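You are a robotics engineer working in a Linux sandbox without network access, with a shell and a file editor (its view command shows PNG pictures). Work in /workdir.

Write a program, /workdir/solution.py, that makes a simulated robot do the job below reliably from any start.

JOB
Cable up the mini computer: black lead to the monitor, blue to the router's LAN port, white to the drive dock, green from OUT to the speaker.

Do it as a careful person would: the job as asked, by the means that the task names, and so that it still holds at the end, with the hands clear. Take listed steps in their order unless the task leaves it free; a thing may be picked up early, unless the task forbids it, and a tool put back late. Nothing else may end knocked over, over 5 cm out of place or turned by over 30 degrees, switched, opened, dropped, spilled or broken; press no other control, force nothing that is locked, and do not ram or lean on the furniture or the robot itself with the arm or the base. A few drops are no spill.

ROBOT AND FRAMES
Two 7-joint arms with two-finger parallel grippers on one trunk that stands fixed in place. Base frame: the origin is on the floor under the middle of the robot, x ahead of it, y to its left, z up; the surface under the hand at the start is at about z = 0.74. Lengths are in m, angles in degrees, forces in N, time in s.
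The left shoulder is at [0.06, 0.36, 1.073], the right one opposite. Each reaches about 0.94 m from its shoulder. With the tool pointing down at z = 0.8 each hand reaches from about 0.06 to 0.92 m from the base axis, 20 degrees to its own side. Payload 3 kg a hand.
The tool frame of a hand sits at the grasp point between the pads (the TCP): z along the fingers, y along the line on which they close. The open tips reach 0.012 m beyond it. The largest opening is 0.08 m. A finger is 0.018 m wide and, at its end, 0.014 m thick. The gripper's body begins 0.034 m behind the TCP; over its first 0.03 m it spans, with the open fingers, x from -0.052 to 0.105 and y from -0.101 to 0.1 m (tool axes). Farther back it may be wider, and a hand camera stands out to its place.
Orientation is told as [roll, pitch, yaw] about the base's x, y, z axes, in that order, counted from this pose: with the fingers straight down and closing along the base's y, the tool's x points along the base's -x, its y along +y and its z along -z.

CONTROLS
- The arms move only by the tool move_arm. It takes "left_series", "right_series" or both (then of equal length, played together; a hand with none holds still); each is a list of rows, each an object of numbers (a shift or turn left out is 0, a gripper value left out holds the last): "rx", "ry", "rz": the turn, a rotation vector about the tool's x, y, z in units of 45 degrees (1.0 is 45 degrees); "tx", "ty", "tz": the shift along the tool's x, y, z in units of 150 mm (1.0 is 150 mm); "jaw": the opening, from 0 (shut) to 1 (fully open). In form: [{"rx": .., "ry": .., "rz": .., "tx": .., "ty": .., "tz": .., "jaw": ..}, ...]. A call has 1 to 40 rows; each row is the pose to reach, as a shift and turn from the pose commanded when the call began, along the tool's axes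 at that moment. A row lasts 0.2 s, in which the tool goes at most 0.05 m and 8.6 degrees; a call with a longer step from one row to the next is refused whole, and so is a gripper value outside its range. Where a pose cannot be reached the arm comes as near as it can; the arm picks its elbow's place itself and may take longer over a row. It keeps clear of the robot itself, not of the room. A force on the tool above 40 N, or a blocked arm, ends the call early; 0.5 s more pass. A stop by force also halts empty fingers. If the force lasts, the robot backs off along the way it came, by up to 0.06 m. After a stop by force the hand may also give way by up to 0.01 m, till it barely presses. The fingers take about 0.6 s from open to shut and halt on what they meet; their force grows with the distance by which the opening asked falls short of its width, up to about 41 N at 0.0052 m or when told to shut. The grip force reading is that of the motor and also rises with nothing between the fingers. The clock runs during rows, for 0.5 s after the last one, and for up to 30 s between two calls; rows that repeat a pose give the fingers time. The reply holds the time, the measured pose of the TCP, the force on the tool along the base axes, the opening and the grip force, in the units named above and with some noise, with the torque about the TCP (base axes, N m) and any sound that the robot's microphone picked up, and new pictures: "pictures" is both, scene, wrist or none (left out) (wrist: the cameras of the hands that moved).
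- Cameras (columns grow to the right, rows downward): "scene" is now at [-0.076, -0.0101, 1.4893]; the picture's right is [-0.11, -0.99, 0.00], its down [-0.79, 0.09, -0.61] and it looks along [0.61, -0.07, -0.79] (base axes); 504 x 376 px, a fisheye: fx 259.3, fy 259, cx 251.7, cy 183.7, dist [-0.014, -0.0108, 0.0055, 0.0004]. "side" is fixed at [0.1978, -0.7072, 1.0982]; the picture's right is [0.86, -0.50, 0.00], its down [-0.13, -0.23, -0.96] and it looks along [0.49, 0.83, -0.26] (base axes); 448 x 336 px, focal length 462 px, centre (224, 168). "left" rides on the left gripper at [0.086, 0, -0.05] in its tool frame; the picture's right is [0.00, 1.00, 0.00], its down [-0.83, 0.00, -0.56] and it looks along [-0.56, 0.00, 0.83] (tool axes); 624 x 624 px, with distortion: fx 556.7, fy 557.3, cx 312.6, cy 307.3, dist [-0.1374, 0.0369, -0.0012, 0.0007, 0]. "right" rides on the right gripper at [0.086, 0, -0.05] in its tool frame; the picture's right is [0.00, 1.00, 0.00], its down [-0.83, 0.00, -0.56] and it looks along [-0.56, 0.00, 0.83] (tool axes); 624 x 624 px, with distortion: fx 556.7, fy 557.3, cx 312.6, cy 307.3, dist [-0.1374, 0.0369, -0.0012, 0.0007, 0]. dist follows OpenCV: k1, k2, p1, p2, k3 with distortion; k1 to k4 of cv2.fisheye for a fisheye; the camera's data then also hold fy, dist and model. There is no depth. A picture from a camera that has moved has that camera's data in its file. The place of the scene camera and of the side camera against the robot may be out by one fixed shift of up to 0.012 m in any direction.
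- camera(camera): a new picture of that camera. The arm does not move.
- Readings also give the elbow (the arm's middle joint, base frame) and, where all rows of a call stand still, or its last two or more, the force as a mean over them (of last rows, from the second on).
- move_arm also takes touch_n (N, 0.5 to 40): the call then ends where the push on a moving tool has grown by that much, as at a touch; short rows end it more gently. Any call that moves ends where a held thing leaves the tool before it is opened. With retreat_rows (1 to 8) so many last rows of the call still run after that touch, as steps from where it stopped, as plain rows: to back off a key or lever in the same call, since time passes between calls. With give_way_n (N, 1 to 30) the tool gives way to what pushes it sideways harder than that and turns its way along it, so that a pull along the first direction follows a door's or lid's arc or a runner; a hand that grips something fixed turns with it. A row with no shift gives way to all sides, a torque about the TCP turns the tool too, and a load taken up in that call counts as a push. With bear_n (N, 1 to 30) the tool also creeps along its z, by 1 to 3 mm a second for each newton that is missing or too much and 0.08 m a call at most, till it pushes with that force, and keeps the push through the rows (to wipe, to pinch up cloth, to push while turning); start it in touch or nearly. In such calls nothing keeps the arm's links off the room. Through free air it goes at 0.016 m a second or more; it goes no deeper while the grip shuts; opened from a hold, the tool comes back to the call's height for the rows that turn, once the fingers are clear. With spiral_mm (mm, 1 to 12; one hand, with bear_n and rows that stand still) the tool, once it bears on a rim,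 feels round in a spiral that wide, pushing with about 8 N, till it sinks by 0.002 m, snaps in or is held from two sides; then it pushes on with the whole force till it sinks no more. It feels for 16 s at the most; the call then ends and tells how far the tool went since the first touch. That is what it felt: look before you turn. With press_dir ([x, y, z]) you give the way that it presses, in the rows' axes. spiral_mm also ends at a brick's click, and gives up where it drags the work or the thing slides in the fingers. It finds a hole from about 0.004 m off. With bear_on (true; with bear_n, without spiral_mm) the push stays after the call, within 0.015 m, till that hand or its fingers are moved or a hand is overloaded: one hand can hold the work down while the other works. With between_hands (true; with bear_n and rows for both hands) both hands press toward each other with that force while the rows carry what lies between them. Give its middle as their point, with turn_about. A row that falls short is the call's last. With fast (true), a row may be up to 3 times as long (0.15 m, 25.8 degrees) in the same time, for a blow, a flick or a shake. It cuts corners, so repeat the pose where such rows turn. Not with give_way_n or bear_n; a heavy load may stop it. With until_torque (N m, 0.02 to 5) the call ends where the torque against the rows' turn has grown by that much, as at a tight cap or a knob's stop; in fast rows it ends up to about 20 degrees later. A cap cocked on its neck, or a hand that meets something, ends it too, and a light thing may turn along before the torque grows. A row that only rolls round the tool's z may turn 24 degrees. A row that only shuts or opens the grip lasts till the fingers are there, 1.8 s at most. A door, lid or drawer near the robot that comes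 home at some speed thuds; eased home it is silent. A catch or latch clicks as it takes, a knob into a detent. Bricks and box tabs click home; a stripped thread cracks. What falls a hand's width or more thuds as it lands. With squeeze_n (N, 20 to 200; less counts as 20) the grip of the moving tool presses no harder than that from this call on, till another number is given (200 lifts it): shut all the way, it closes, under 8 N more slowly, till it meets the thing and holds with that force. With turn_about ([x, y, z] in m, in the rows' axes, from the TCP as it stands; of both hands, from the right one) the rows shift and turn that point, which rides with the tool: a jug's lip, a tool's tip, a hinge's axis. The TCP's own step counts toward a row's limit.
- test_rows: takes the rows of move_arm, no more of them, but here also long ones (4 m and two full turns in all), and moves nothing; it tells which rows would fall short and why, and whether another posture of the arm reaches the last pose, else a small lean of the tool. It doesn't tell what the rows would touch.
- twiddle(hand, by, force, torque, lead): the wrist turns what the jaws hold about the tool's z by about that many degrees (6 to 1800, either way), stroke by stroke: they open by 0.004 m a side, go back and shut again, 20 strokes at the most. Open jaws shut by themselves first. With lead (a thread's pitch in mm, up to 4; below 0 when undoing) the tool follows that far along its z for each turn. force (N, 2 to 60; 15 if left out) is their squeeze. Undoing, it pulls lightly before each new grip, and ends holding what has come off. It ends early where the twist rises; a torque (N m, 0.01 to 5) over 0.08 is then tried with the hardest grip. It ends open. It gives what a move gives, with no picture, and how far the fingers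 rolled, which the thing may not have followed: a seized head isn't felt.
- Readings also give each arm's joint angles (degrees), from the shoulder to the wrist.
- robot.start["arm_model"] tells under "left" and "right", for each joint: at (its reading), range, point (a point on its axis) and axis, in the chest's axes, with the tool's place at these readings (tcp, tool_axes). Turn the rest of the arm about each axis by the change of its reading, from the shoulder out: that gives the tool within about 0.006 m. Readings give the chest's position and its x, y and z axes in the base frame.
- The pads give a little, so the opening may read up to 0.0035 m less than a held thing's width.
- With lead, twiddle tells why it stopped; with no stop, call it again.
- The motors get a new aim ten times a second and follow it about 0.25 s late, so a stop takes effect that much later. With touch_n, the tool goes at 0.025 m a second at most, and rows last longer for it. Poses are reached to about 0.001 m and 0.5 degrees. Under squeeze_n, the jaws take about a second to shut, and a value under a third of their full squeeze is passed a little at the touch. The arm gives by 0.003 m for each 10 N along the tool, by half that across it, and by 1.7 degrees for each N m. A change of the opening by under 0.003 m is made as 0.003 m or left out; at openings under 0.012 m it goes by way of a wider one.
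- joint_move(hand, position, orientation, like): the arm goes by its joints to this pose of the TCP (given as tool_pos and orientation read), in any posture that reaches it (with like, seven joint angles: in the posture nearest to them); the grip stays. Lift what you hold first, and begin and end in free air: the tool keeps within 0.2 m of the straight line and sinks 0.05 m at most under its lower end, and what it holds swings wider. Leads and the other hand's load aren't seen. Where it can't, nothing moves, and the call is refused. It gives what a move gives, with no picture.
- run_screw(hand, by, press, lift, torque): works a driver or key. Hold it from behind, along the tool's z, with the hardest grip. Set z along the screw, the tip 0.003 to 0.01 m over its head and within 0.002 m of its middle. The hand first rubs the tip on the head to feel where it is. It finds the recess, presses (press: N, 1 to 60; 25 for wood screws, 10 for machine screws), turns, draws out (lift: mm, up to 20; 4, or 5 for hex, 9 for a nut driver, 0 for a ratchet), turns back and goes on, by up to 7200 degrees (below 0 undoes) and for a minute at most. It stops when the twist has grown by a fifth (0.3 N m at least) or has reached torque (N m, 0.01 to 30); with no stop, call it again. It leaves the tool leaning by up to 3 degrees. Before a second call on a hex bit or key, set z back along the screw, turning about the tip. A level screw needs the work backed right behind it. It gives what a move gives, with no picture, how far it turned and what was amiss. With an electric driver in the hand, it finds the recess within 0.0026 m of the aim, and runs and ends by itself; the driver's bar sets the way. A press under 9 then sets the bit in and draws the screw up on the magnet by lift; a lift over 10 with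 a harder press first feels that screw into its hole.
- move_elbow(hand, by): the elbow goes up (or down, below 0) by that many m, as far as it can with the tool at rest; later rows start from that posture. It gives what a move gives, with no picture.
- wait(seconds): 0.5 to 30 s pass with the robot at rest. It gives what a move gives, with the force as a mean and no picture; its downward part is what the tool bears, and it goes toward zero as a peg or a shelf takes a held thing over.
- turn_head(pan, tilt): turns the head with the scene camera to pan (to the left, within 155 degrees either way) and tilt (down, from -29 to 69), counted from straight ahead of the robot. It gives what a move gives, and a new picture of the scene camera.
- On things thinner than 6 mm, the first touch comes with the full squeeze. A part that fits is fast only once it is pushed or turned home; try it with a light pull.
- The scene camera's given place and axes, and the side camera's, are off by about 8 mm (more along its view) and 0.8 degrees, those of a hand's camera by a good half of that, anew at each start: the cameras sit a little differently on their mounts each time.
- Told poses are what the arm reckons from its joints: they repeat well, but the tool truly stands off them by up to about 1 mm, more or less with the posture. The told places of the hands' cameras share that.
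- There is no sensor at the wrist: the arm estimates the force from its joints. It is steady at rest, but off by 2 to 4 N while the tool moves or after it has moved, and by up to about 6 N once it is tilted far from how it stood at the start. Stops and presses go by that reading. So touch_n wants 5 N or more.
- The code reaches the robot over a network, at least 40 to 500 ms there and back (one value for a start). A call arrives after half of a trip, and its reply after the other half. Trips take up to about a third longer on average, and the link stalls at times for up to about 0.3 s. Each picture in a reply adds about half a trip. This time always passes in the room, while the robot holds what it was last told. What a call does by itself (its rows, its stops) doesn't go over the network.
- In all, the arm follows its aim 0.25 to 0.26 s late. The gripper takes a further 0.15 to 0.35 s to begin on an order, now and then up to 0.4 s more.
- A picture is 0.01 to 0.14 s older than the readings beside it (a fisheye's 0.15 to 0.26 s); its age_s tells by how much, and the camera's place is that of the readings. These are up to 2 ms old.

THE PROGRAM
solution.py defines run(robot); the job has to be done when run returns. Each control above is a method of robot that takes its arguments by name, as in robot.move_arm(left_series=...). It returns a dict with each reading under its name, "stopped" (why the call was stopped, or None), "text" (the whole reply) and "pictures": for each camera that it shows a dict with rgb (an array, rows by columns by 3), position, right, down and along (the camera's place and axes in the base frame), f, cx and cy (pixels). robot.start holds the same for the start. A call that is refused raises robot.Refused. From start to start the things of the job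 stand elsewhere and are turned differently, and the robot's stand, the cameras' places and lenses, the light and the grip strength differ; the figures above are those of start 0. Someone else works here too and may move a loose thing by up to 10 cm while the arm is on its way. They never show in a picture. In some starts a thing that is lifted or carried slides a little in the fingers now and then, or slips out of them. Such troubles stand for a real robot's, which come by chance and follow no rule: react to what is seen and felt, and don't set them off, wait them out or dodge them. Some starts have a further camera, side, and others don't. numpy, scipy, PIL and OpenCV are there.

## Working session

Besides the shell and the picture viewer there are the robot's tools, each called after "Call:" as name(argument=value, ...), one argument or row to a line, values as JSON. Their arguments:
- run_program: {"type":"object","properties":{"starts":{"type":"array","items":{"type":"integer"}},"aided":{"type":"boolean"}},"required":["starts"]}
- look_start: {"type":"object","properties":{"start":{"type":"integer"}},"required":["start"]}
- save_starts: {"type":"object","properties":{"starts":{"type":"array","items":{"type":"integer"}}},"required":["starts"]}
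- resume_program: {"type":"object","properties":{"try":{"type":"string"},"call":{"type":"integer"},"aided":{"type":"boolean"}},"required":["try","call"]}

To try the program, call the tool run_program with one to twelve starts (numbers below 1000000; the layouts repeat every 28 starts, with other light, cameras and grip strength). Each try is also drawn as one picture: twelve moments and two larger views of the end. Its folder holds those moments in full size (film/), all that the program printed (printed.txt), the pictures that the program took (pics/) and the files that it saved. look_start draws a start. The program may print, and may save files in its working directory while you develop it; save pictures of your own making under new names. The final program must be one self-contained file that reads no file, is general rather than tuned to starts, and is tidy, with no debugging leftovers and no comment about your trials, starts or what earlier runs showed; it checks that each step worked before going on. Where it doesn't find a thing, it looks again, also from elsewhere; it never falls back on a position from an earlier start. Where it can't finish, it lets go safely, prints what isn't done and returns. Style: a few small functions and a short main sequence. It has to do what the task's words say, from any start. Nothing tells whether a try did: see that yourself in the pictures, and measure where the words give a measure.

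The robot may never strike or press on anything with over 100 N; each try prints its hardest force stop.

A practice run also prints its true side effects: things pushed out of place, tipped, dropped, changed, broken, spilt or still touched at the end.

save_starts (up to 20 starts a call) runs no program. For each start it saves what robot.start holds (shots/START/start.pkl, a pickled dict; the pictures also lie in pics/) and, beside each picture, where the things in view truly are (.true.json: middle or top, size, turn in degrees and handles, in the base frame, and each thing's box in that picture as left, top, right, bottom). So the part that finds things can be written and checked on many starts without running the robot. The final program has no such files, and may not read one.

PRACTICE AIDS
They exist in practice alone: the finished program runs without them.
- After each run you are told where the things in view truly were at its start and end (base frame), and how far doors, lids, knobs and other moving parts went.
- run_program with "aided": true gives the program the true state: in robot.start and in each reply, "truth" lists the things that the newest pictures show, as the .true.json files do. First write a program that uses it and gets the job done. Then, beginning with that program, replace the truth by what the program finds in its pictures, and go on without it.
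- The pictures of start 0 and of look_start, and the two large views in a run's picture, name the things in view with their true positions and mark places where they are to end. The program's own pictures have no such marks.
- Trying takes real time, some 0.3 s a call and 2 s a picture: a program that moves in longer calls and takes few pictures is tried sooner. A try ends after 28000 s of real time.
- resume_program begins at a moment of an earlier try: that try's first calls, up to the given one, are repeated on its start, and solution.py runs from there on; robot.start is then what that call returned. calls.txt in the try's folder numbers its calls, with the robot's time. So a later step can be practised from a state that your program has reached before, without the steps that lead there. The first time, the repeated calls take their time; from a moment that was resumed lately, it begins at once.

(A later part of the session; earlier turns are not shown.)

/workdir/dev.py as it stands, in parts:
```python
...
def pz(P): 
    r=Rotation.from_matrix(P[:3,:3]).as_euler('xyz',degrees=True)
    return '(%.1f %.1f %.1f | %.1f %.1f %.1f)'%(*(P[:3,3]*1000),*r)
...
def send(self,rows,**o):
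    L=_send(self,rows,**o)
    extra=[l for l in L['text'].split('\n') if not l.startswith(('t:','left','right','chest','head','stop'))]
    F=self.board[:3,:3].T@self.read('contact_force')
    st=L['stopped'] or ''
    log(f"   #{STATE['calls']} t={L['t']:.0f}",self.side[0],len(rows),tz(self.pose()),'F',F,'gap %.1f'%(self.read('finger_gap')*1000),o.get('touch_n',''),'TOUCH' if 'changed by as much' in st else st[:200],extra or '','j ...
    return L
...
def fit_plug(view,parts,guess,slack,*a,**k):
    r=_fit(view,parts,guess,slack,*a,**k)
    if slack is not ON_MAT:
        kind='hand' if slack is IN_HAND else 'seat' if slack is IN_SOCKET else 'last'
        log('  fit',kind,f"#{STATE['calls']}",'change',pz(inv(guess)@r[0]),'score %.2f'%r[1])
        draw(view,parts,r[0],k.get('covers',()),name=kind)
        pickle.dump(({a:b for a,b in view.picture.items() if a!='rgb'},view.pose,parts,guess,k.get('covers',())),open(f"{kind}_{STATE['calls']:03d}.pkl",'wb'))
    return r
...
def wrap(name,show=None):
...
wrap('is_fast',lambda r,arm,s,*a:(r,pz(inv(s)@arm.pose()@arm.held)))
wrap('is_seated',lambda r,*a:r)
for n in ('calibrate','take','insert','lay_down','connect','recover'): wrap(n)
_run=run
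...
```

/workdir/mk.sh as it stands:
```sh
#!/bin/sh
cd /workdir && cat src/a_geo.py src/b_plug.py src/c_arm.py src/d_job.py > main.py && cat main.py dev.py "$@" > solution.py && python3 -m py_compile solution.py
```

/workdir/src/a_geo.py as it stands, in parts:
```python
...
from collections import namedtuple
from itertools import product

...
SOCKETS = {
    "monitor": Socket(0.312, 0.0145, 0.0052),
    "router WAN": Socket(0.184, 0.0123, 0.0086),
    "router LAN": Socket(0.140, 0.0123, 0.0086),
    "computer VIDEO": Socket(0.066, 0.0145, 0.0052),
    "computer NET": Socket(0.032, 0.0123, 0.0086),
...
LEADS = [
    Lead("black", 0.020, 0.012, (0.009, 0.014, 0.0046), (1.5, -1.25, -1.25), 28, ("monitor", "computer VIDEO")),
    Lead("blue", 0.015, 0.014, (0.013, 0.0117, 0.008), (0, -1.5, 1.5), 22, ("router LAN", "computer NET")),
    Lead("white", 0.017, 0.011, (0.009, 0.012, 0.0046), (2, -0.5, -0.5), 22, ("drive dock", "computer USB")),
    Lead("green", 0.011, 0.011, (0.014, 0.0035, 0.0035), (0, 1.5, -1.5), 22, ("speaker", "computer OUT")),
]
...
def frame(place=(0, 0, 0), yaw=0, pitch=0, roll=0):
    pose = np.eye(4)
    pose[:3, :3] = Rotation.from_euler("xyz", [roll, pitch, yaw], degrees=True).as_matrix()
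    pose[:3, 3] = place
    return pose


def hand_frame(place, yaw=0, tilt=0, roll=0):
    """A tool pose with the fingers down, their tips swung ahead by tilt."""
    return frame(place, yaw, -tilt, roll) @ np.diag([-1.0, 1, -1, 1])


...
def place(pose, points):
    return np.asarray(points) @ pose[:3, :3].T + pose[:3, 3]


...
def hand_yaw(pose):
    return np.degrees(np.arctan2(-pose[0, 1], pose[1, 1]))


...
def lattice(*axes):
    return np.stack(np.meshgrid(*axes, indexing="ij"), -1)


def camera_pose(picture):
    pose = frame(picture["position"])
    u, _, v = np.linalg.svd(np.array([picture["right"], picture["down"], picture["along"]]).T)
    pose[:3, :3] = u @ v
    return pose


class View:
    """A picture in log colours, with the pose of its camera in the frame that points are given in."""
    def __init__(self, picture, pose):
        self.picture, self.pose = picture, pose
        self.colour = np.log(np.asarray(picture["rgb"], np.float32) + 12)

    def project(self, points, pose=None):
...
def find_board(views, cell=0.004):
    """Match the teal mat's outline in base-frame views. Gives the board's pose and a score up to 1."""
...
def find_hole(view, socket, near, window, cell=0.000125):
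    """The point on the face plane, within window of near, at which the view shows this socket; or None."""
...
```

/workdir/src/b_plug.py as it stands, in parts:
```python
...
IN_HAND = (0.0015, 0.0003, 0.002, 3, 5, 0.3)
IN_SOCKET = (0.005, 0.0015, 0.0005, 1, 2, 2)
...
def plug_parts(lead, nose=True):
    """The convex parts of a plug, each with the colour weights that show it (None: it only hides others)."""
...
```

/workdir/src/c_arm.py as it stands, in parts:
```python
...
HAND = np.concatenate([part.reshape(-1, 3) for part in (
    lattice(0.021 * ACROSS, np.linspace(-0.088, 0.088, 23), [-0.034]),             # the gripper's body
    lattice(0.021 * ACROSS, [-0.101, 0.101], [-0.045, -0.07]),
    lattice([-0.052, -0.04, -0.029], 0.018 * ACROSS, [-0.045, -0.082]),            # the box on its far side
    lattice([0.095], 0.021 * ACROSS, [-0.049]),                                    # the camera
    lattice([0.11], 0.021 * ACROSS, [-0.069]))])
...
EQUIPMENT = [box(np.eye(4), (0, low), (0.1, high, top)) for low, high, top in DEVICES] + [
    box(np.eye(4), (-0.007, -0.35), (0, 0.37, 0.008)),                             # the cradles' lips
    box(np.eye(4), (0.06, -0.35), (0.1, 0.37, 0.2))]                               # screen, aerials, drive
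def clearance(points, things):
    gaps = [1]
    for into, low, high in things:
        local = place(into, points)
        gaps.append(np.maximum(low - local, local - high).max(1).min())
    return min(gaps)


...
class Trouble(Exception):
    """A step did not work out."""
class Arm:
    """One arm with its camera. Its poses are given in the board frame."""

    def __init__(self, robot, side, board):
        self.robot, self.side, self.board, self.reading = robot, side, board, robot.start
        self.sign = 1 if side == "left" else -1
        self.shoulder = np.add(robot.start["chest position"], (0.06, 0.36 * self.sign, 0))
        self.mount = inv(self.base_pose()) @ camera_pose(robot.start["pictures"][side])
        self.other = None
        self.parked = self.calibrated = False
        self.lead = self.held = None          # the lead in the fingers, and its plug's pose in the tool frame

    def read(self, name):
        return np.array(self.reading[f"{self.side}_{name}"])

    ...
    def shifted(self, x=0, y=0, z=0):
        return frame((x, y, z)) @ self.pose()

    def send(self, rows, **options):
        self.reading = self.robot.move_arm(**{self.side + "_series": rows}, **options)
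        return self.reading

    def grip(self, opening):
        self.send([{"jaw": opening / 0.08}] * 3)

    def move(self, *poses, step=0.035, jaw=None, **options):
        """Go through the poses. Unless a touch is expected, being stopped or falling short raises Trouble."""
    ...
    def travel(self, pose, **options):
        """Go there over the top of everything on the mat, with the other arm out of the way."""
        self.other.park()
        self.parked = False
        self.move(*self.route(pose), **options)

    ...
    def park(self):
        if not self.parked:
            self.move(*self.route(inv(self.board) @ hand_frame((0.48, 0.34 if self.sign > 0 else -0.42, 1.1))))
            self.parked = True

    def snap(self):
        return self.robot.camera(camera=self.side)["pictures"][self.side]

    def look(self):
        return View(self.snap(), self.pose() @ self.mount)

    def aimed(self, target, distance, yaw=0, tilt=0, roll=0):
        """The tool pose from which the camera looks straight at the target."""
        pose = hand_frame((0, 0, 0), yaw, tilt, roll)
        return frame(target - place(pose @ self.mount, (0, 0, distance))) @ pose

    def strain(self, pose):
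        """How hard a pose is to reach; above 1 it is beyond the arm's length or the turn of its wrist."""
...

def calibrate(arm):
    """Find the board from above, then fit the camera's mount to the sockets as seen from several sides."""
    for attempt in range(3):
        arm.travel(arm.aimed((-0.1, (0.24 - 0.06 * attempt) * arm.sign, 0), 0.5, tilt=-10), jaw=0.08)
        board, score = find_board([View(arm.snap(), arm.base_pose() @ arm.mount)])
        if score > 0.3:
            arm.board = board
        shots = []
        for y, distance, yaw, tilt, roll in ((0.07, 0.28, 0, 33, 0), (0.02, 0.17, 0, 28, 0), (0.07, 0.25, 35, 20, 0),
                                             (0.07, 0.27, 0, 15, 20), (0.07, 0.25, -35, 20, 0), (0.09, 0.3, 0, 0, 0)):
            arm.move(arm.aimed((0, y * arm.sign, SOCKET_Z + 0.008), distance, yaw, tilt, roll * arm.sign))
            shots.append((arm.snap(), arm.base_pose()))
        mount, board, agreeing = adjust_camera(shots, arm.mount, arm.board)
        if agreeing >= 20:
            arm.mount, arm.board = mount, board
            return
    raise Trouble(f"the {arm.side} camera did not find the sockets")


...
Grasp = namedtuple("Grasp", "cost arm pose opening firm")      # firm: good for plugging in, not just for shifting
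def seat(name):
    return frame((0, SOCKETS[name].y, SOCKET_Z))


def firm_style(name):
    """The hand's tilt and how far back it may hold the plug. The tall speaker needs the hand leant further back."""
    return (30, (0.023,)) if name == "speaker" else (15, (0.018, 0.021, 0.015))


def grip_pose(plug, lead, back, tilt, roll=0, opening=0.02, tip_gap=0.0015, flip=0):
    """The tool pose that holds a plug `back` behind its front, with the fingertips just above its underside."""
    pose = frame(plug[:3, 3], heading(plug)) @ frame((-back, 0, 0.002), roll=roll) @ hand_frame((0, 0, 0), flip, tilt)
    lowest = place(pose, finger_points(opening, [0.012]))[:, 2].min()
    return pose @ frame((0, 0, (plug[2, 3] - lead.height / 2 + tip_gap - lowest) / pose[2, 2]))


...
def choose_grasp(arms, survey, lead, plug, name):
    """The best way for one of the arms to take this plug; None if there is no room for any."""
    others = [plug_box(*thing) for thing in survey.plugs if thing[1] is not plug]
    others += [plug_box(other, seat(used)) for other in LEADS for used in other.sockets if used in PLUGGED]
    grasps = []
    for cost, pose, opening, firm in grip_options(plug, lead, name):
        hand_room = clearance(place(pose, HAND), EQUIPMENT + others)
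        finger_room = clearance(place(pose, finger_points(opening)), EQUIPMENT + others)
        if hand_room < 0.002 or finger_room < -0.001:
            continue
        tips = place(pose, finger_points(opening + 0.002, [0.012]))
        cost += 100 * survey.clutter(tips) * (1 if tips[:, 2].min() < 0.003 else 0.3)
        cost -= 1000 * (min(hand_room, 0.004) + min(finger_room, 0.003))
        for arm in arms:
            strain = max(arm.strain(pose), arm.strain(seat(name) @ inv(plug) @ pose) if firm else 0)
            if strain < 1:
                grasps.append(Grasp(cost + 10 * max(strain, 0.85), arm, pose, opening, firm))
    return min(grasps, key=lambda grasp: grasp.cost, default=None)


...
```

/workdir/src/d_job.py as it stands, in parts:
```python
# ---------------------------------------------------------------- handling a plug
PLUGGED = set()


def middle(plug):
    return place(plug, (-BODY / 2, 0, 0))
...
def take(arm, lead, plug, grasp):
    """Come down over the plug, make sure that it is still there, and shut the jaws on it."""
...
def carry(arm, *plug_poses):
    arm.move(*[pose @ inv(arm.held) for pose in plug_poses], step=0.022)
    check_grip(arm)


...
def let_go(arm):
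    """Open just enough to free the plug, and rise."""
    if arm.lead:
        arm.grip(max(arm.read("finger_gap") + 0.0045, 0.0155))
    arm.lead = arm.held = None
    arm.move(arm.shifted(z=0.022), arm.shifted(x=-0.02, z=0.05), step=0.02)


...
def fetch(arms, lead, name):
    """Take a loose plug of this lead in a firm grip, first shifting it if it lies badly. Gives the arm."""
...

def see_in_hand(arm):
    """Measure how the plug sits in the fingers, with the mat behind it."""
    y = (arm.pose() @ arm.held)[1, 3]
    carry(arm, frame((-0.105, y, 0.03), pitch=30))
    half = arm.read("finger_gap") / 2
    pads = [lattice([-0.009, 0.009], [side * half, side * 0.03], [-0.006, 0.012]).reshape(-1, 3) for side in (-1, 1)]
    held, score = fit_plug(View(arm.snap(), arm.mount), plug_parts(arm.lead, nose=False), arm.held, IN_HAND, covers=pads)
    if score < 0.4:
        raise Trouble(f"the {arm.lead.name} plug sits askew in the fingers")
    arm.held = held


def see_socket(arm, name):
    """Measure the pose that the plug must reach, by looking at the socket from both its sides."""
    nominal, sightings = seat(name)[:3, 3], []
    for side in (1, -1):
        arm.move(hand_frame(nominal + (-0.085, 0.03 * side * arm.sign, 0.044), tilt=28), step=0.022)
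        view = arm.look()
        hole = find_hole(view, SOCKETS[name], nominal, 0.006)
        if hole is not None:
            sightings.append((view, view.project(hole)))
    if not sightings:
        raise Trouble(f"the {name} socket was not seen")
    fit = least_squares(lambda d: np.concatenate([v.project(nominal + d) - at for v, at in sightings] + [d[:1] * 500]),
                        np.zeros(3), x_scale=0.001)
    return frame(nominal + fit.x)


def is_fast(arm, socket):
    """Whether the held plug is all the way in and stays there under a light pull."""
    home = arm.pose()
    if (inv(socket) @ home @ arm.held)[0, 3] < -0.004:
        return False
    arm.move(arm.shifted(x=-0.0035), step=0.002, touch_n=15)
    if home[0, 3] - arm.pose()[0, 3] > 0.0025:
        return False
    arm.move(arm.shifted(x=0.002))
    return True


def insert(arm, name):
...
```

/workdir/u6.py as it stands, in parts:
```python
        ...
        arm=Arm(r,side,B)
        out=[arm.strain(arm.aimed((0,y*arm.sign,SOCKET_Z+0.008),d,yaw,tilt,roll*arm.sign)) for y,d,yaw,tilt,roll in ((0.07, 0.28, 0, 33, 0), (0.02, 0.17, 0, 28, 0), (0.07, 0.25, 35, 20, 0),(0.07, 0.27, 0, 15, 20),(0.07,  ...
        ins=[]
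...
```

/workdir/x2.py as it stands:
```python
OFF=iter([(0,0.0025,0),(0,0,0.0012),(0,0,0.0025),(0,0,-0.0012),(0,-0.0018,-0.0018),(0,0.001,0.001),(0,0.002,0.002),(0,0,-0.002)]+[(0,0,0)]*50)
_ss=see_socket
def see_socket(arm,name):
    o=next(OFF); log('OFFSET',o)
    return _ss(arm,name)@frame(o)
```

```bash
cd /workdir && python3 - <<'E'
import re
p='src/c_arm.py'; s=open(p).read()
s=s.replace('''    def __init__(self, robot, side, board):
        self.robot, self.side, self.board, self.reading = robot, side, board, robot.start
''','''    def __init__(self, robot, side, board, used):
        self.robot, self.side, self.board, self.reading = robot, side, board, robot.start
        self.used = used                      # the sockets that a plug was pushed into, shared by both arms
''')
s=s.replace('''        self.other = None
        self.parked = self.calibrated = False
''','''        self.other, self.parked = None, False
''')
s=s.replace('''        self.reading = self.robot.move_arm(**{self.side + "_series": rows}, **options)
        return self.reading
''','''        try:
            self.reading = self.robot.move_arm(**{self.side + "_series": rows}, **options)
        except self.robot.Refused as refusal:
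            raise Trouble(f"a move was refused: {refusal}")
        return self.reading
''')
s=s.replace('''        """The tool pose from which the camera looks straight at the target."""
        pose = hand_frame((0, 0, 0), yaw, tilt, roll)
        return frame(target - place(pose @ self.mount, (0, 0, distance))) @ pose
''','''        """The tool pose from which the camera looks at the target."""
        pose = hand_frame((0, 0, 0), yaw, tilt, roll)
        return self.in_reach(frame(target - place(pose @ self.mount, (0, 0, distance))) @ pose)

    def in_reach(self, pose):
        """The pose, drawn level toward the shoulder as far as the arm needs."""
        way = (place(inv(self.board), self.shoulder) - pose[:3, 3]) * (1, 1, 0)
        return min((frame(way * share) @ pose for share in np.arange(0, 0.3, 0.01)),
                   key=lambda near: max(self.strain(near), 0.975))
''')
s=s.replace('(0.07, 0.27, 0, 15, 20)','(0.07, 0.27, 0, 15, -20)')
s=s.replace('if used in PLUGGED]','if used in arms[0].used]')
s=s.replace('''def calibrate(arm):''','''def locate_board(robot):
    """The board's rough pose from the first pictures, or else from a look round with the head."""
    pictures = robot.start["pictures"]
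    for pan in (0, 25, -25, None):
        board, score = find_board([View(p, camera_pose(p)) for name, p in pictures.items() if name != "side"])
        if score > 0.4:
            return board
        if pan is not None:
            pictures = robot.turn_head(pan=pan, tilt=40)["pictures"]
    raise Trouble("the mat with the devices was not found")


def calibrate(arm):''')
open(p,'w').write(s)

p='src/d_job.py'; s=open(p).read()
s=s.replace('''PLUGGED = set()


''','')
i=s.index('def see_in_hand'); 
s=s[:i]+'''def see_in_hand(arm):
    """Measure how the plug sits in the fingers, with the mat behind it."""
    y = (arm.pose() @ arm.held)[1, 3]
    carry(arm, arm.in_reach(frame((-0.105, y, 0.033), pitch=30) @ inv(arm.held)) @ arm.held)
    half = arm.read("finger_gap") / 2
    pads = [lattice([-0.009, 0.009], [side * half, side * 0.03], [-0.006, 0.012]).reshape(-1, 3) for side in (-1, 1)]
    held, score = fit_plug(View(arm.snap(), arm.mount), plug_parts(arm.lead, nose=False), arm.held, IN_HAND, covers=pads)
    if score < 0.4:
        raise Trouble(f"the {arm.lead.name} plug sits askew in the fingers")
    arm.held = held


def see_socket(arm, name):
    """Measure the pose that the plug must reach, by looking at the socket from both its sides."""
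    nominal, sightings = seat(name)[:3, 3], []
    for side in (1, -1):
        arm.move(hand_frame(nominal + (-0.085, 0.03 * side * arm.sign, 0.044), tilt=28), step=0.022)
        view = arm.look()
        hole = find_hole(view, SOCKETS[name], nominal, 0.006)
        if hole is not None:
            sightings.append((view, view.project(hole)))
    if not sightings:
        raise Trouble(f"the {name} socket was not seen")
    fit = least_squares(lambda d: np.concatenate([v.project(nominal + d) - at for v, at in sightings] + [d[:1] * 500]),
                        np.zeros(3), x_scale=0.001)
    return frame(nominal + fit.x)


def is_fast(arm, socket):
    """Whether the held plug is all the way in and stays there under a light pull."""
    home = arm.pose()
    if (inv(socket) @ home @ arm.held)[0, 3] < -0.004:
        return False
    arm.move(arm.shifted(x=-0.0035), step=0.002, touch_n=15)
    if home[0, 3] - arm.pose()[0, 3] > 0.0025:
        return False
    arm.move(arm.shifted(x=0.002))
    return True


def push_home(arm, socket):
    """Push the held plug straight in; if it meets the rim, feel for the hole. Tells whether it is fast."""
    depth = -(inv(socket) @ arm.pose() @ arm.held)[0, 3]
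    arm.move(arm.shifted(x=depth + 0.013), step=0.0015, touch_n=arm.lead.push)
    if is_fast(arm, socket):
        return True
    arm.send([{}] * 3, bear_n=30, spiral_mm=3, press_dir=arm.pose()[0, :3].tolist())
    return is_fast(arm, socket)


def insert(arm, name):
    """Bring the held plug to the socket, plug it in and let go."""
    y = (arm.pose() @ arm.held)[1, 3]
    carry(arm, arm.in_reach(frame((-0.095, y, 0.045)) @ inv(arm.held)) @ arm.held, frame((-0.085, SOCKETS[name].y, 0.048)))
    socket = see_socket(arm, name)
    for _ in range(3):
        carry(arm, socket @ frame((-0.085, 0, 0.008)))
        see_in_hand(arm)
        if clearance(place(socket @ inv(arm.held), HAND), EQUIPMENT) < 0.001:
            raise Trouble("the hand would touch the device")
        carry(arm, socket @ frame((-0.075, 0, 0.004)), socket @ frame((-arm.lead.nose[0] - 0.015, 0, 0)))
        for gap in (0.007, 0.003):
            carry(arm, socket @ frame((-arm.lead.nose[0] - gap, 0, 0)))
        arm.used.add(name)
        if push_home(arm, socket):
            return let_go(arm)
        arm.move(arm.shifted(x=-0.025), step=0.005, touch_n=15)
    raise Trouble(f"the {arm.lead.name} plug did not go in")


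def push_again(arms, lead, name, plug):
    """Take a plug that stands out of its socket where it is, and push it home."""
    tilt, backs = firm_style(name)
    pose = grip_pose(plug, lead, backs[0], tilt)
    arm = min(arms, key=lambda a: a.strain(pose))
    arm.travel(frame((-0.03, 0, 0.07)) @ pose)
    take(arm, lead, plug, Grasp(0, arm, pose, lead.width + 0.008, True))
    push_home(arm, seat(name))
    let_go(arm)


def recover(arm):
    """Put down whatever the hand still holds, and raise it."""
    with suppress(Trouble):
        if arm.lead and arm.read("finger_gap") > 0.003 and arm.pose()[2, 3] > 0.028:
            arm.move(arm.shifted(x=min(-0.125 - arm.pose()[0, 3], 0)), step=0.01, touch_n=15)
            arm.move(hand_frame((*arm.pose()[:2, 3], 0.016), hand_yaw(arm.pose()), 15), step=0.006, touch_n=7)
    with suppress(Trouble):
        if arm.lead or arm.pose()[2, 3] < 0.08:
            let_go(arm)


def see_seated(arms, lead, name):
    """The pose of this lead's plug in the socket, as seen from above; None if it is not there."""
    target = seat(name)[:3, 3] - (0.02, 0, 0)
    arm = min(arms, key=lambda a: a.strain(hand_frame(target, tilt=15)) - 0.1 * (not a.parked))
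    for yaw, tilt in ((0, -10), (25, 0), (-25, 0)):
        arm.travel(arm.aimed(target, 0.24, yaw, tilt))
        view, parts = arm.look(), plug_parts(lead, nose=False)
        plug, score = max((fit_plug(view, parts, seat(name) @ frame((out, 0, 0)), IN_SOCKET) for out in (0, -0.007)),
                          key=lambda fit: fit[1])
        if score > 0.55:
            return plug
    return None


def connect(arms, lead, name):
    """Work at this socket until a plug of this lead is seen to sit in it. Tells whether that came about."""
    for _ in range(8):
        try:
            plug = see_seated(arms, lead, name) if name in arms[0].used else None
            if plug is None:
                insert(fetch(arms, lead, name), name)
            elif plug[0, 3] < -0.003:
                push_again(arms, lead, name, plug)
            else:
                return True
        except Trouble as trouble:
            print(f"Trying again, {lead.name} lead to {name}: {trouble}.")
            for arm in arms:
                recover(arm)
    return False


def set_up(robot):
    board, used = locate_board(robot), set()
    arms = left, right = Arm(robot, "left", board, used), Arm(robot, "right", board, used)
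    left.other, right.other = right, left
    calibrate(right)
    left.board = right.board
    calibrate(left)
    return arms


def run(robot):
    try:
        arms = set_up(robot)
    except Trouble as trouble:
        print(f"Not done: no lead is plugged in, as {trouble}.")
        return
    for _ in range(2):                        # the second round makes sure that nothing has come out again
        missing = [f"{lead.name} lead to {name}" for lead in LEADS for name in lead.sockets
                   if not connect(arms, lead, name)]
    for arm in arms:
        with suppress(Trouble):
            arm.park()
    print(f"Not done: {', '.join(missing)}." if missing else "All four leads are plugged in at both ends.")
'''
open(p,'w').write(s)
p='src/a_geo.py'; s=open(p).read()
s=s.replace('from itertools import product','from contextlib import suppress\nfrom itertools import product')
open(p,'w').write(s)
p='dev.py'; s=open(p).read()
s=s.replace("wrap('is_seated',lambda r,*a:r)","wrap('see_seated',lambda r,*a:r is not None and pz(inv(seat(a[2]))@r))")
s=s.replace("'lay_down','connect','recover'","'lay_down','connect','recover','push_again'")
open(p,'w').write(s)
E
./mk.sh x2.py; python3 u1.py | cut -c1-80
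```

```text
0 [14.8 23.8] 0.3 0.72 [18.4 35.9] 0.3 0.87 0.8 [0.6181, 0.3205, 1.0424] [0.6025
1 [42.9 -1.4] -2.2 0.62 [31.  -2.8] 0.3 0.75 0.7 [0.5593, 0.2929, 1.0879] [0.627
2 [-0.1  3.7] -0.1 0.87 [3.8 7.8] 0.4 0.88 0.7 [0.5994, 0.2925, 1.0858] [0.6155,
3 [2.  5.5] -0.0 0.73 [22.  21.5] -0.0 0.77 0.7 [0.5114, 0.3419, 1.0875] [0.4084
4 [0.1 0.7] 0.4 0.67 [23.7  9.9] -1.1 0.8 0.8 [0.4525, 0.2473, 1.0394] [0.579, -
5 [ 19.5 -11. ] 1.5 0.67 [ 27.4 -15.1] 0.5 0.82 0.7 [0.5917, 0.3165, 1.0317] [0.
6 [  2.9 -12.1] 0.8 0.77 [ 11.1 -15.9] 0.3 0.82 0.7 [0.5384, 0.285, 1.0448] [0.5
7 [ 6.4 10.4] 2.0 0.79 [14.6 14.2] 0.5 0.83 0.7 [0.4311, 0.2954, 1.0442] [0.6433
8 [1.9 5.2] 1.9 0.82 [13.9  5.9] 0.4 0.83 0.7 [0.5621, 0.3152, 1.0277] [0.4999, 
9 [ 7.9 11.4] 0.7 0.61 [31.8 19.8] 0.7 0.78 0.8 [0.4825, 0.2479, 1.0647] [0.5776
10 [ 1.6 11.3] 0.1 0.79 [ 1.6 11.3] 1.1 0.84 0.6 [0.5784, 0.3051, 1.0894] [0.513
11 [-6.7 20.9] -0.5 0.83 [-7.  24.9] -0.5 0.89 0.7 [0.5379, 0.2521, 1.1021] [0.5
12 [-6.9  2.6] 2.3 0.73 [-21.   21.2] 0.3 0.88 0.7 [0.5557, 0.2658, 1.1041] [0.6
13 [-2.7 -2.2] -0.3 0.87 [ 1.3 -1.8] -1.3 0.87 0.7 [0.5194, 0.3228, 1.0349] [0.4
14 [52.6 -2.8] -0.7 0.58 [36.5 -6.3] 0.8 0.79 0.8 [0.5404, 0.2628, 1.0753] [0.58
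15 [7.8 3. ] 1.3 0.89 [8.2 7. ] 1.3 0.87 0.8 [0.6346, 0.2862, 1.0319] [0.6081, -
16 [0.9 5.9] 0.7 0.8 [ 8.8 18. ] -0.3 0.88 0.8 [0.4707, 0.27, 1.0839] [0.5314, -
17 [-8.5  2.3] 1.6 0.85 [-8.5  2.3] 1.1 0.88 0.8 [0.5259, 0.3128, 1.104] [0.6022
18 [49.2 -2.7] -0.3 0.56 [ 45.5 -10.9] 0.2 0.81 0.8 [0.4246, 0.2964, 1.0502] [0.
19 [ 2.1 -7.6] -0.3 0.88 [ 2.1 -7.6] -0.3 0.87 0.8 [0.5642, 0.2885, 1.0243] [0.6
20 [17.9  1.1] -0.1 0.7 [21.7  5.3] -0.1 0.85 0.7 [0.5635, 0.2478, 1.0924] [0.50
21 [3.6 4.7] -0.2 0.76 [19.6  3.9] 0.8 0.8 0.7 [0.5761, 0.3235, 1.1024] [0.5601,
22 [  9.2 -12.2] 1.1 0.78 [ 13.  -16.4] 0.1 0.85 0.8 [0.5964, 0.3402, 1.0966] [0
23 [ 7.2 11.6] -0.7 0.84 [23.2 15.4] 0.3 0.87 0.7 [0.6289, 0.2903, 1.056] [0.599
24 [-0.6  1. ] 0.1 0.89 [-0.9  5. ] 0.1 0.89 0.8 [0.4364, 0.2859, 1.1163] [0.552
25 [18.9 -1.9] 0.1 0.72 [22.9 -2.2] 0.6 0.86 0.8 [0.5716, 0.3095, 1.1151] [0.636
26 [-10.4  -8.2] 0.4 0.81 [-10.4 -16.2] 0.4 0.84 0.8 [0.5578, 0.2353, 1.0498] [0
27 [12.3  8. ] 2.5 0.59 [31.5 24.8] -0.5 0.76 0.7 [0.5732, 0.246, 1.1139] [0.606
```

Call:
run_program(
  starts=[3,13],
  aided=true,
)

```text
start 3: the program ran to its end; ended at 1415 s after 754 calls; force stops 0; side effects: none; picture: runs/013_start3/film.png
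truly, at the start (base frame, m): black lead middle [0.731, 0.407, 0.749]; black plug middle [0.752, 0.263, 0.752], turned 180.0 degrees; black plug middle [0.71, 0.263, 0.752], turned 180.0 degrees; blue lead middle [0.655, 0.407, 0.749]; blue plug middle [0.676, 0.261, 0.753], turned 180.0 degrees; blue plug middle [0.634, 0.261, 0.753], turned 180.0 degrees; white lead middle [0.654, -0.043, 0.748]; white plug middle [0.676, 0.102, 0.751], turned 0.0 degrees; white plug middle [0.634, 0.102, 0.751], turned 0.0 degrees; green lead middle [0.73, -0.043, 0.748]; green plug middle [0.752, 0.104, 0.751], turned 0.0 degrees; green plug middle [0.71, 0.104, 0.751], turned 0.0 degrees; door lever middle [0.389, 0.722, 1.021], turned to -0.0 degrees (shut 0.0, open 40.0)
truly, at the end (base frame, m): black lead middle [0.718, 0.439, 0.76]; black plug middle [0.8, 0.494, 0.781], turned -89.0 degrees; black plug middle [0.695, 0.246, 0.756], turned 15.0 degrees; blue lead middle [0.633, 0.281, 0.753]; blue plug middle [0.677, 0.259, 0.753], turned -176.0 degrees; blue plug middle [0.802, 0.215, 0.78], turned -92.0 degrees; white lead middle [0.664, 0.078, 0.759]; white plug middle [0.8, 0.017, 0.78], turned -90.0 degrees; white plug middle [0.8, 0.18, 0.78], turned -88.0 degrees; green lead middle [0.704, 0.015, 0.763]; green plug middle [0.802, 0.146, 0.78], turned -90.0 degrees; green plug middle [0.803, -0.113, 0.78], turned -90.0 degrees; door lever middle [0.389, 0.722, 1.021], turned to -0.0 degrees (shut 0.0, open 40.0)
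truly, parts that move: door lever turns from 0 (shut) to 40 (open) degrees: -0 at the start, -0 to -0 on the way, -0 at the end
loose black plug was seen that could be taken.
Trying again, black lead to computer VIDEO: no loose black plug was seen that could be taken.
Trying again, black lead to computer VIDEO: no loose black plug was seen that could be taken.
Trying again, black lead to computer VIDEO: no loose black plug was seen that could be taken.
Trying again, blue lead to router LAN: the fingers came down on something.
Trying again, blue lead to router LAN: the fingers came down on something.
Trying again, blue lead to router LAN: the fingers came down on something.
Trying again, blue lead to router LAN: the fingers came down on something.
Trying again, blue lead to router LAN: the fingers came down on something.
Trying again, blue lead to router LAN: the fingers came down on something.
Trying again, blue lead to router LAN: the fingers came down on something.
Trying again, blue lead to router LAN: the fingers came down on something.
Trying again, blue lead to computer NET: the fingers came down on something.
Trying again, blue lead to computer NET: the fingers came down on something.
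Trying again, black lead to computer VIDEO: no loose black plug was seen that could be taken.
Trying again, black lead to computer VIDEO: no loose black plug was seen that could be taken.
Trying again, black lead to computer VIDEO: no loose black plug was seen that could be taken.
Trying again, black lead to computer VIDEO: no loose black plug was seen that could be taken.
Trying again, black lead to computer VIDEO: no loose black plug was seen that could be taken.
Trying again, black lead to computer VIDEO: no loose black plug was seen that could be taken.
Trying again, black lead to computer VIDEO: no loose black plug was seen that could be taken.
Trying again, black lead to computer VIDEO: no loose black plug was seen that could be taken.
Trying again, blue lead to router LAN: the fingers came down on something.
Trying again, blue lead to router LAN: the fingers came down on something.
Trying again, blue lead to router LAN: the fingers came down on something.
Trying again, blue lead to router LAN: the fingers came down on something.
Trying again, blue lead to router LAN: the fingers came down on something.
Trying again, blue lead to router LAN: the fingers came down on something.
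Trying again, blue lead to router LAN: the fingers came down on something.
Trying again, blue lead to router LAN: the fingers came down on something.
Not done: black lead to computer VIDEO, blue lead to router LAN.

start 13: the program ran to its end; ended at 812 s after 490 calls; force stops 1, the hardest at 40 N; side effects: none; picture: runs/013_start13/film.png
truly, at the start (base frame, m): black lead middle [0.725, 0.398, 0.749]; black plug middle [0.73, 0.252, 0.752], turned 174.0 degrees; black plug middle [0.688, 0.257, 0.752], turned 174.0 degrees; blue lead middle [0.649, 0.406, 0.749]; blue plug middle [0.654, 0.258, 0.753], turned 174.0 degrees; blue plug middle [0.613, 0.263, 0.753], turned 174.0 degrees; white lead middle [0.601, -0.041, 0.748]; white plug middle [0.637, 0.1, 0.751], turned -6.0 degrees; white plug middle [0.595, 0.105, 0.751], turned -6.0 degrees; green lead middle [0.676, -0.049, 0.748]; green plug middle [0.713, 0.095, 0.751], turned -6.0 degrees; green plug middle [0.671, 0.099, 0.751], turned -6.0 degrees; teal job board middle [0.742, 0.17, 0.766], turned -96.0 degrees; router middle [0.847, 0.321, 0.816], turned -96.0 degrees; door lever middle [0.389, 0.722, 1.021], turned to -0.0 degrees (shut 0.0, open 40.0); mini computer middle [0.83, 0.16, 0.777], turned -96.0 degrees
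truly, at the end (base frame, m): black lead middle [0.687, 0.368, 0.761]; black plug middle [0.778, 0.233, 0.78], turned -98.0 degrees; black plug middle [0.805, 0.476, 0.78], turned -94.0 degrees; blue lead middle [0.644, 0.286, 0.757]; blue plug middle [0.787, 0.306, 0.78], turned -96.0 degrees; blue plug middle [0.776, 0.199, 0.78], turned -98.0 degrees; white lead middle [0.625, 0.076, 0.759]; white plug middle [0.752, 0.002, 0.78], turned -96.0 degrees; white plug middle [0.77, 0.164, 0.78], turned -96.0 degrees; green lead middle [0.656, 0.01, 0.763]; green plug middle [0.769, 0.13, 0.78], turned -96.0 degrees; green plug middle [0.741, -0.126, 0.78], turned -97.0 degrees; door lever middle [0.389, 0.722, 1.021], turned to -0.0 degrees (shut 0.0, open 40.0)
truly, parts that move: door lever turns from 0 (shut) to 40 (open) degrees: -0 at the start, -0 to -0 on the way, -0 at the end
Trying again, black lead to computer VIDEO: the black plug sits askew in the fingers.
Trying again, black lead to computer VIDEO: the black plug sits askew in the fingers.
Trying again, black lead to computer VIDEO: the black plug sits askew in the fingers.
Trying again, black lead to computer VIDEO: the black plug sits askew in the fingers.
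Trying again, black lead to computer VIDEO: the black plug sits askew in the fingers.
Trying again, black lead to computer VIDEO: the black plug sits askew in the fingers.
Trying again, black lead to computer VIDEO: the black plug sits askew in the fingers.
All four leads are plugged in at both ends.
```

```bash
cd /workdir; grep -v "^   #" runs/013_start3/log.txt | cut -c1-220 | head -90
```

```text
  = find_board ('(812.0 188.0 746.0 | 0.0 0.0 0.0)', 0.73)
> calibrate right
  = find_board ('(816.0 184.0 746.0 | 0.0 0.0 0.0)', 0.5)
  = adjust_camera ('(1.3 -0.8 -3.1 | 0.2 0.1 0.0)', '(-5.4 -1.6 0.2 | 0.0 0.0 0.1)', '(810.6 182.4 746.2 | 0.0 0.0 0.1)', 35)
> calibrate left
  = find_board ('(808.0 184.0 746.0 | 0.0 0.0 0.0)', 0.52)
  = adjust_camera ('(-1.1 4.1 -5.1 | 0.1 -0.2 -0.2)', '(2.2 -1.3 -0.0 | 0.0 0.0 -0.1)', '(810.2 182.7 746.0 | 0.0 0.0 -0.1)', 41)
> connect black monitor
  survey #32 [('black', -100.4, 84.2, -88), ('black', -58.3, 84.2, -88), ('blue', -176.5, 85.9, -89), ('blue', -134.2, 85.9, -89), ('white', -176.4, -86.7, 90), ('white', -134.3, -86.6, 90), ('white', -98.1, 84.2, -90), 
  = choose_grasp left loose cost 33.3 (-101.1 84.1 18.3 | 4.0 0.0 -87.7) open 25.3 strain 0.81
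  = choose_grasp left loose cost 21.9 (-60.3 78.2 18.4 | 12.0 0.0 -88.2) open 26.0 strain 0.83
  survey #34 [('black', -100.3, 85.0, -90), ('black', -58.2, 85.0, -90), ('blue', -134.2, 85.7, -91), ('green', -58.2, -86.1, 90)]
  = choose_grasp left loose cost 20.1 (-60.4 85.0 18.1 | 12.0 0.0 -89.9) open 26.0 strain 0.83
> take left black
  fit last #36 change (2.4 0.7 -1.2 | 0.3 -2.0 -0.1) score 0.99
  = choose_spot (-90.0 25.0 6.0 | 0.0 0.0 0.0)
> lay_down left
  survey #46 [('black', -108.1, 16.7, -65), ('black', -103.9, 77.1, -61), ('blue', -176.5, 86.0, -89), ('blue', -133.4, 85.0, -83), ('white', -176.4, -86.5, 90), ('white', -134.4, -86.4, 90), ('green', -100.5, -86.5, 90)
  = choose_grasp left firm cost 1.8 (-110.2 21.2 15.4 | 0.0 -15.0 -64.9) open 28.0 strain 0.79
  = choose_grasp left loose cost 40.7 (-105.7 87.3 23.5 | -12.2 -9.8 -59.2) open 29.0 strain 0.84
  survey #48 [('black', -107.8, 14.8, -61), ('black', -102.8, 77.5, -63), ('blue', -175.9, 86.2, -91), ('blue', -133.5, 85.6, -86), ('white', -175.9, -87.2, 90), ('white', -175.8, -83.4, 90), ('green', -57.9, -85.8, 90)]
  = choose_grasp left firm cost 1.8 (-110.2 19.1 15.3 | 0.0 -15.0 -60.7) open 28.0 strain 0.79
> take left black
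  fit last #50 change (0.7 0.0 -1.5 | -0.0 10.3 -0.6) score 0.92
> insert left monitor
OFFSET (0, 0.0025, 0)
  = see_socket ('monitor', '(1.4 0.2 -0.1 | 0.0 0.0 0.0)')
  fit hand #62 change (-4.5 0.4 -2.3 | 0.2 9.5 -0.1) score 0.41
  = is_fast (False, '(-11.5 -0.7 -0.6 | -0.1 0.3 -0.2)')
  = is_fast (True, '(-3.0 -2.6 -2.3 | 0.3 1.1 -0.1)')
  fit seat #73 change (4.4 -0.2 0.5 | -0.2 -1.3 -0.5) score 0.51
  fit seat #73 change (11.4 -0.2 0.5 | -0.1 -1.4 -0.4) score 0.49
  fit seat #75 change (7.0 0.2 -0.5 | 0.5 1.0 0.2) score 0.39
  fit seat #75 change (7.9 -0.4 -0.3 | 0.4 0.3 -1.1) score 0.59
  = see_seated (0.9 -0.4 -0.3 | 0.4 0.3 -1.1)
> connect black computer VIDEO
  survey #77 [('blue', -176.5, 85.9, -89), ('blue', -133.4, 85.3, -84), ('white', -176.5, -86.3, 90), ('white', -134.5, -86.3, 90), ('green', -100.5, -86.4, 90), ('green', -58.6, -86.4, 90)]
  survey #79 []
  survey #82 [('blue', -176.3, 87.0, -89), ('blue', -133.1, 86.4, -84), ('white', -176.4, -84.9, 89), ('white', -134.3, -84.8, 89), ('green', -100.5, -85.1, 90), ('green', -58.4, -85.4, 89)]
  survey #84 [('green', -100.6, -84.4, -90), ('green', -58.5, -84.8, -91)]
  survey #87 [('blue', -176.7, 86.0, -89), ('blue', -133.7, 85.2, -84), ('white', -176.8, -87.0, 90), ('white', -134.9, -87.0, 90), ('green', -101.0, -86.7, 90)]
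  survey #89 [('blue', -176.8, 86.6, -89), ('blue', -133.9, 85.8, -85), ('green', -58.9, -86.9, 90)]
  survey #92 [('blue', -176.3, 88.4, -89), ('blue', -133.0, 87.2, -84), ('white', -176.6, -85.0, 89), ('white', -134.6, -85.1, 89), ('green', -100.5, -85.4, 90), ('green', -58.4, -85.4, 90)]
  survey #94 [('white', -176.7, -85.8, 89), ('white', -134.6, -85.7, 90), ('green', -100.6, -85.5, 89)]
> recover left
> recover right
  survey #97 [('blue', -176.5, 85.9, -89), ('blue', -133.3, 85.2, -84), ('white', -176.6, -86.4, 90), ('white', -134.6, -86.3, 90), ('green', -100.7, -86.3, 90), ('green', -58.7, -86.5, 90)]
  survey #99 []
  survey #102 [('blue', -176.1, 87.4, -89), ('blue', -132.8, 87.0, -84), ('white', -176.3, -84.5, 89), ('white', -134.3, -84.5, 89), ('green', -100.2, -84.7, 89), ('green', -58.4, -85.1, 90)]
  survey #104 [('green', -100.8, -84.9, -90), ('green', -58.9, -85.8, 90)]
  survey #107 [('blue', -176.4, 86.6, -89), ('blue', -133.4, 85.9, -84), ('white', -176.6, -86.3, 90), ('white', -134.6, -86.2, 90), ('green', -100.7, -85.9, 90)]
  survey #109 [('blue', -177.5, 86.3, -89), ('blue', -134.7, 85.7, -85), ('green', -59.8, -87.1, 91)]
  survey #112 [('blue', -176.4, 88.3, -89), ('blue', -133.0, 86.9, -83), ('white', -176.5, -85.0, 89), ('white', -134.4, -85.1, 89), ('green', -100.3, -85.4, 90), ('green', -58.4, -85.4, 89)]
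  survey #114 [('white', -176.8, -85.1, 89), ('white', -134.7, -84.7, 89), ('green', -100.6, -84.8, 89)]
> recover left
> recover right
  survey #117 [('blue', -176.5, 85.9, -89), ('blue', -133.3, 85.2, -84), ('white', -176.5, -86.4, 89), ('white', -134.4, -86.3, 90), ('green', -100.5, -86.4, 90), ('green', -58.6, -86.4, 90)]
  survey #119 []
  survey #122 [('blue', -176.3, 86.9, -89), ('blue', -133.1, 86.4, -84), ('white', -176.4, -85.0, 89), ('white', -134.4, -85.0, 89), ('green', -100.4, -85.5, 89), ('green', -58.6, -85.5, 90)]
  survey #124 [('green', -100.7, -84.5, -90), ('green', -58.7, -84.9, -91)]
  survey #127 [('blue', -176.7, 86.3, -89), ('blue', -133.7, 85.6, -84), ('white', -176.7, -86.6, 90), ('white', -134.8, -86.5, 90), ('green', -100.9, -86.3, 90)]
  survey #129 [('blue', -177.3, 86.7, -89), ('blue', -134.4, 86.0, -85), ('green', -59.5, -86.8, 90)]
  survey #132 [('blue', -176.5, 88.3, -89), ('blue', -133.3, 87.0, -83), ('white', -176.8, -85.2, 90), ('white', -134.8, -85.2, 89), ('green', -100.8, -85.6, 89), ('green', -58.8, -85.7, 90)]
  survey #134 [('white', -177.0, -85.8, 89), ('white', -135.0, -85.7, 90), ('green', -101.0, -85.5, 89)]
> recover left
> recover right
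  survey #137 [('blue', -176.2, 85.9, -89), ('blue', -133.0, 85.3, -84), ('white', -176.1, -86.6, 90), ('white', -134.1, -86.6, 90), ('green', -100.1, -86.7, 90), ('green', -58.2, -86.6, 90)]
  survey #139 []
  survey #142 [('blue', -176.4, 86.8, -89), ('blue', -133.2, 86.2, -84), ('white', -176.4, -85.0, 89), ('white', -134.4, -85.0, 89), ('green', -100.4, -85.1, 89), ('green', -58.6, -85.5, 89)]
  survey #144 [('green', -100.7, -84.4, -90), ('green', -58.7, -85.1, -91)]
  survey #147 [('blue', -176.6, 86.2, -89), ('blue', -133.5, 85.6, -84), ('white', -176.6, -86.7, 90), ('white', -134.6, -86.5, 90), ('green', -100.6, -86.3, 90)]
  survey #149 [('blue', -177.2, 87.0, -89), ('blue', -134.4, 86.3, -85), ('green', -59.6, -86.2, 90)]
  survey #152 [('black', -115.8, 77.3, -74), ('blue', -176.1, 88.0, -89), ('blue', -132.7, 86.2, -84), ('white', -176.3, -85.3, 89), ('white', -134.3, -85.4, 89), ('green', -100.3, -85.7, 89), ('green', -58.3, -85.9, 89)
  = choose_grasp left loose cost 38.2 (-114.8 84.9 22.2 | -12.0 0.0 -74.1) open 29.0 strain 0.86
  survey #155 [('blue', -175.8, 85.8, -91), ('blue', -133.1, 85.7, -86), ('green', -99.7, -86.5, 90), ('green', -57.7, -86.7, 91)]
  survey #157 [('blue', -176.8, 86.0, -89), ('blue', -133.6, 85.4, -84), ('white', -176.5, -86.4, 89), ('white', -134.5, -86.2, 90), ('green', -100.6, -86.3, 90), ('green', -58.7, -86.1, 90)]
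  survey #159 []
  survey #162 [('blue', -176.3, 86.9, -89), ('blue', -133.1, 86.4, -84), ('white', -176.4, -85.0, 89), ('white', -134.2, -85.0, 89), ('green', -100.3, -85.1, 89), ('green', -58.4, -85.5, 89)]
  survey #164 [('green', -100.7, -85.2, -91), ('green', -58.7, -85.9, -91)]
  survey #167 [('blue', -176.2, 86.0, -89), ('blue', -133.1, 85.3, -84), ('white', -176.3, -87.0, 90), ('white', -134.2, -87.1, 90), ('green', -100.2, -86.6, 90)]
  survey #169 [('blue', -177.0, 87.0, -89), ('blue', -134.1, 86.1, -85), ('green', -59.2, -86.7, 90)]
  survey #172 [('blue', -176.0, 88.5, -89), ('blue', -132.7, 87.3, -83), ('white', -176.2, -85.0, 89), ('white', -134.2, -85.0, 89), ('green', -100.1, -85.2, 90), ('green', -58.0, -85.2, 90)]
  survey #174 [('white', -176.7, -85.6, 89), ('white', -134.6, -85.1, 89), ('green', -100.6, -85.4, 89)]
> recover left
> recover right
  survey #177 [('blue', -176.5, 85.7, -89), ('blue', -133.3, 85.1, -84), ('white', -176.5, -86.6, 89), ('white', -134.5, -86.5, 90), ('green', -100.5, -86.6, 90), ('green', -58.6, -86.7, 90)]
  survey #179 []
  survey #182 [('blue', -176.4, 87.1, -89), ('blue', -133.3, 86.5, -84), ('white', -176.6, -84.6, 89), ('white', -134.5, -84.7, 89), ('green', -100.7, -84.9, 89), ('green', -58.8, -85.0, 90)]
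  survey #184 [('green', -101.1, -84.6, -91), ('green', -59.2, -85.4, -90)]
  survey #187 [('blue', -176.7, 86.3, -89), ('blue', -133.7, 85.7, -84), ('white', -176.7, -86.8, 90), ('white', -134.7, -86.5, 90), ('green', -100.8, -86.1, 90)]
```

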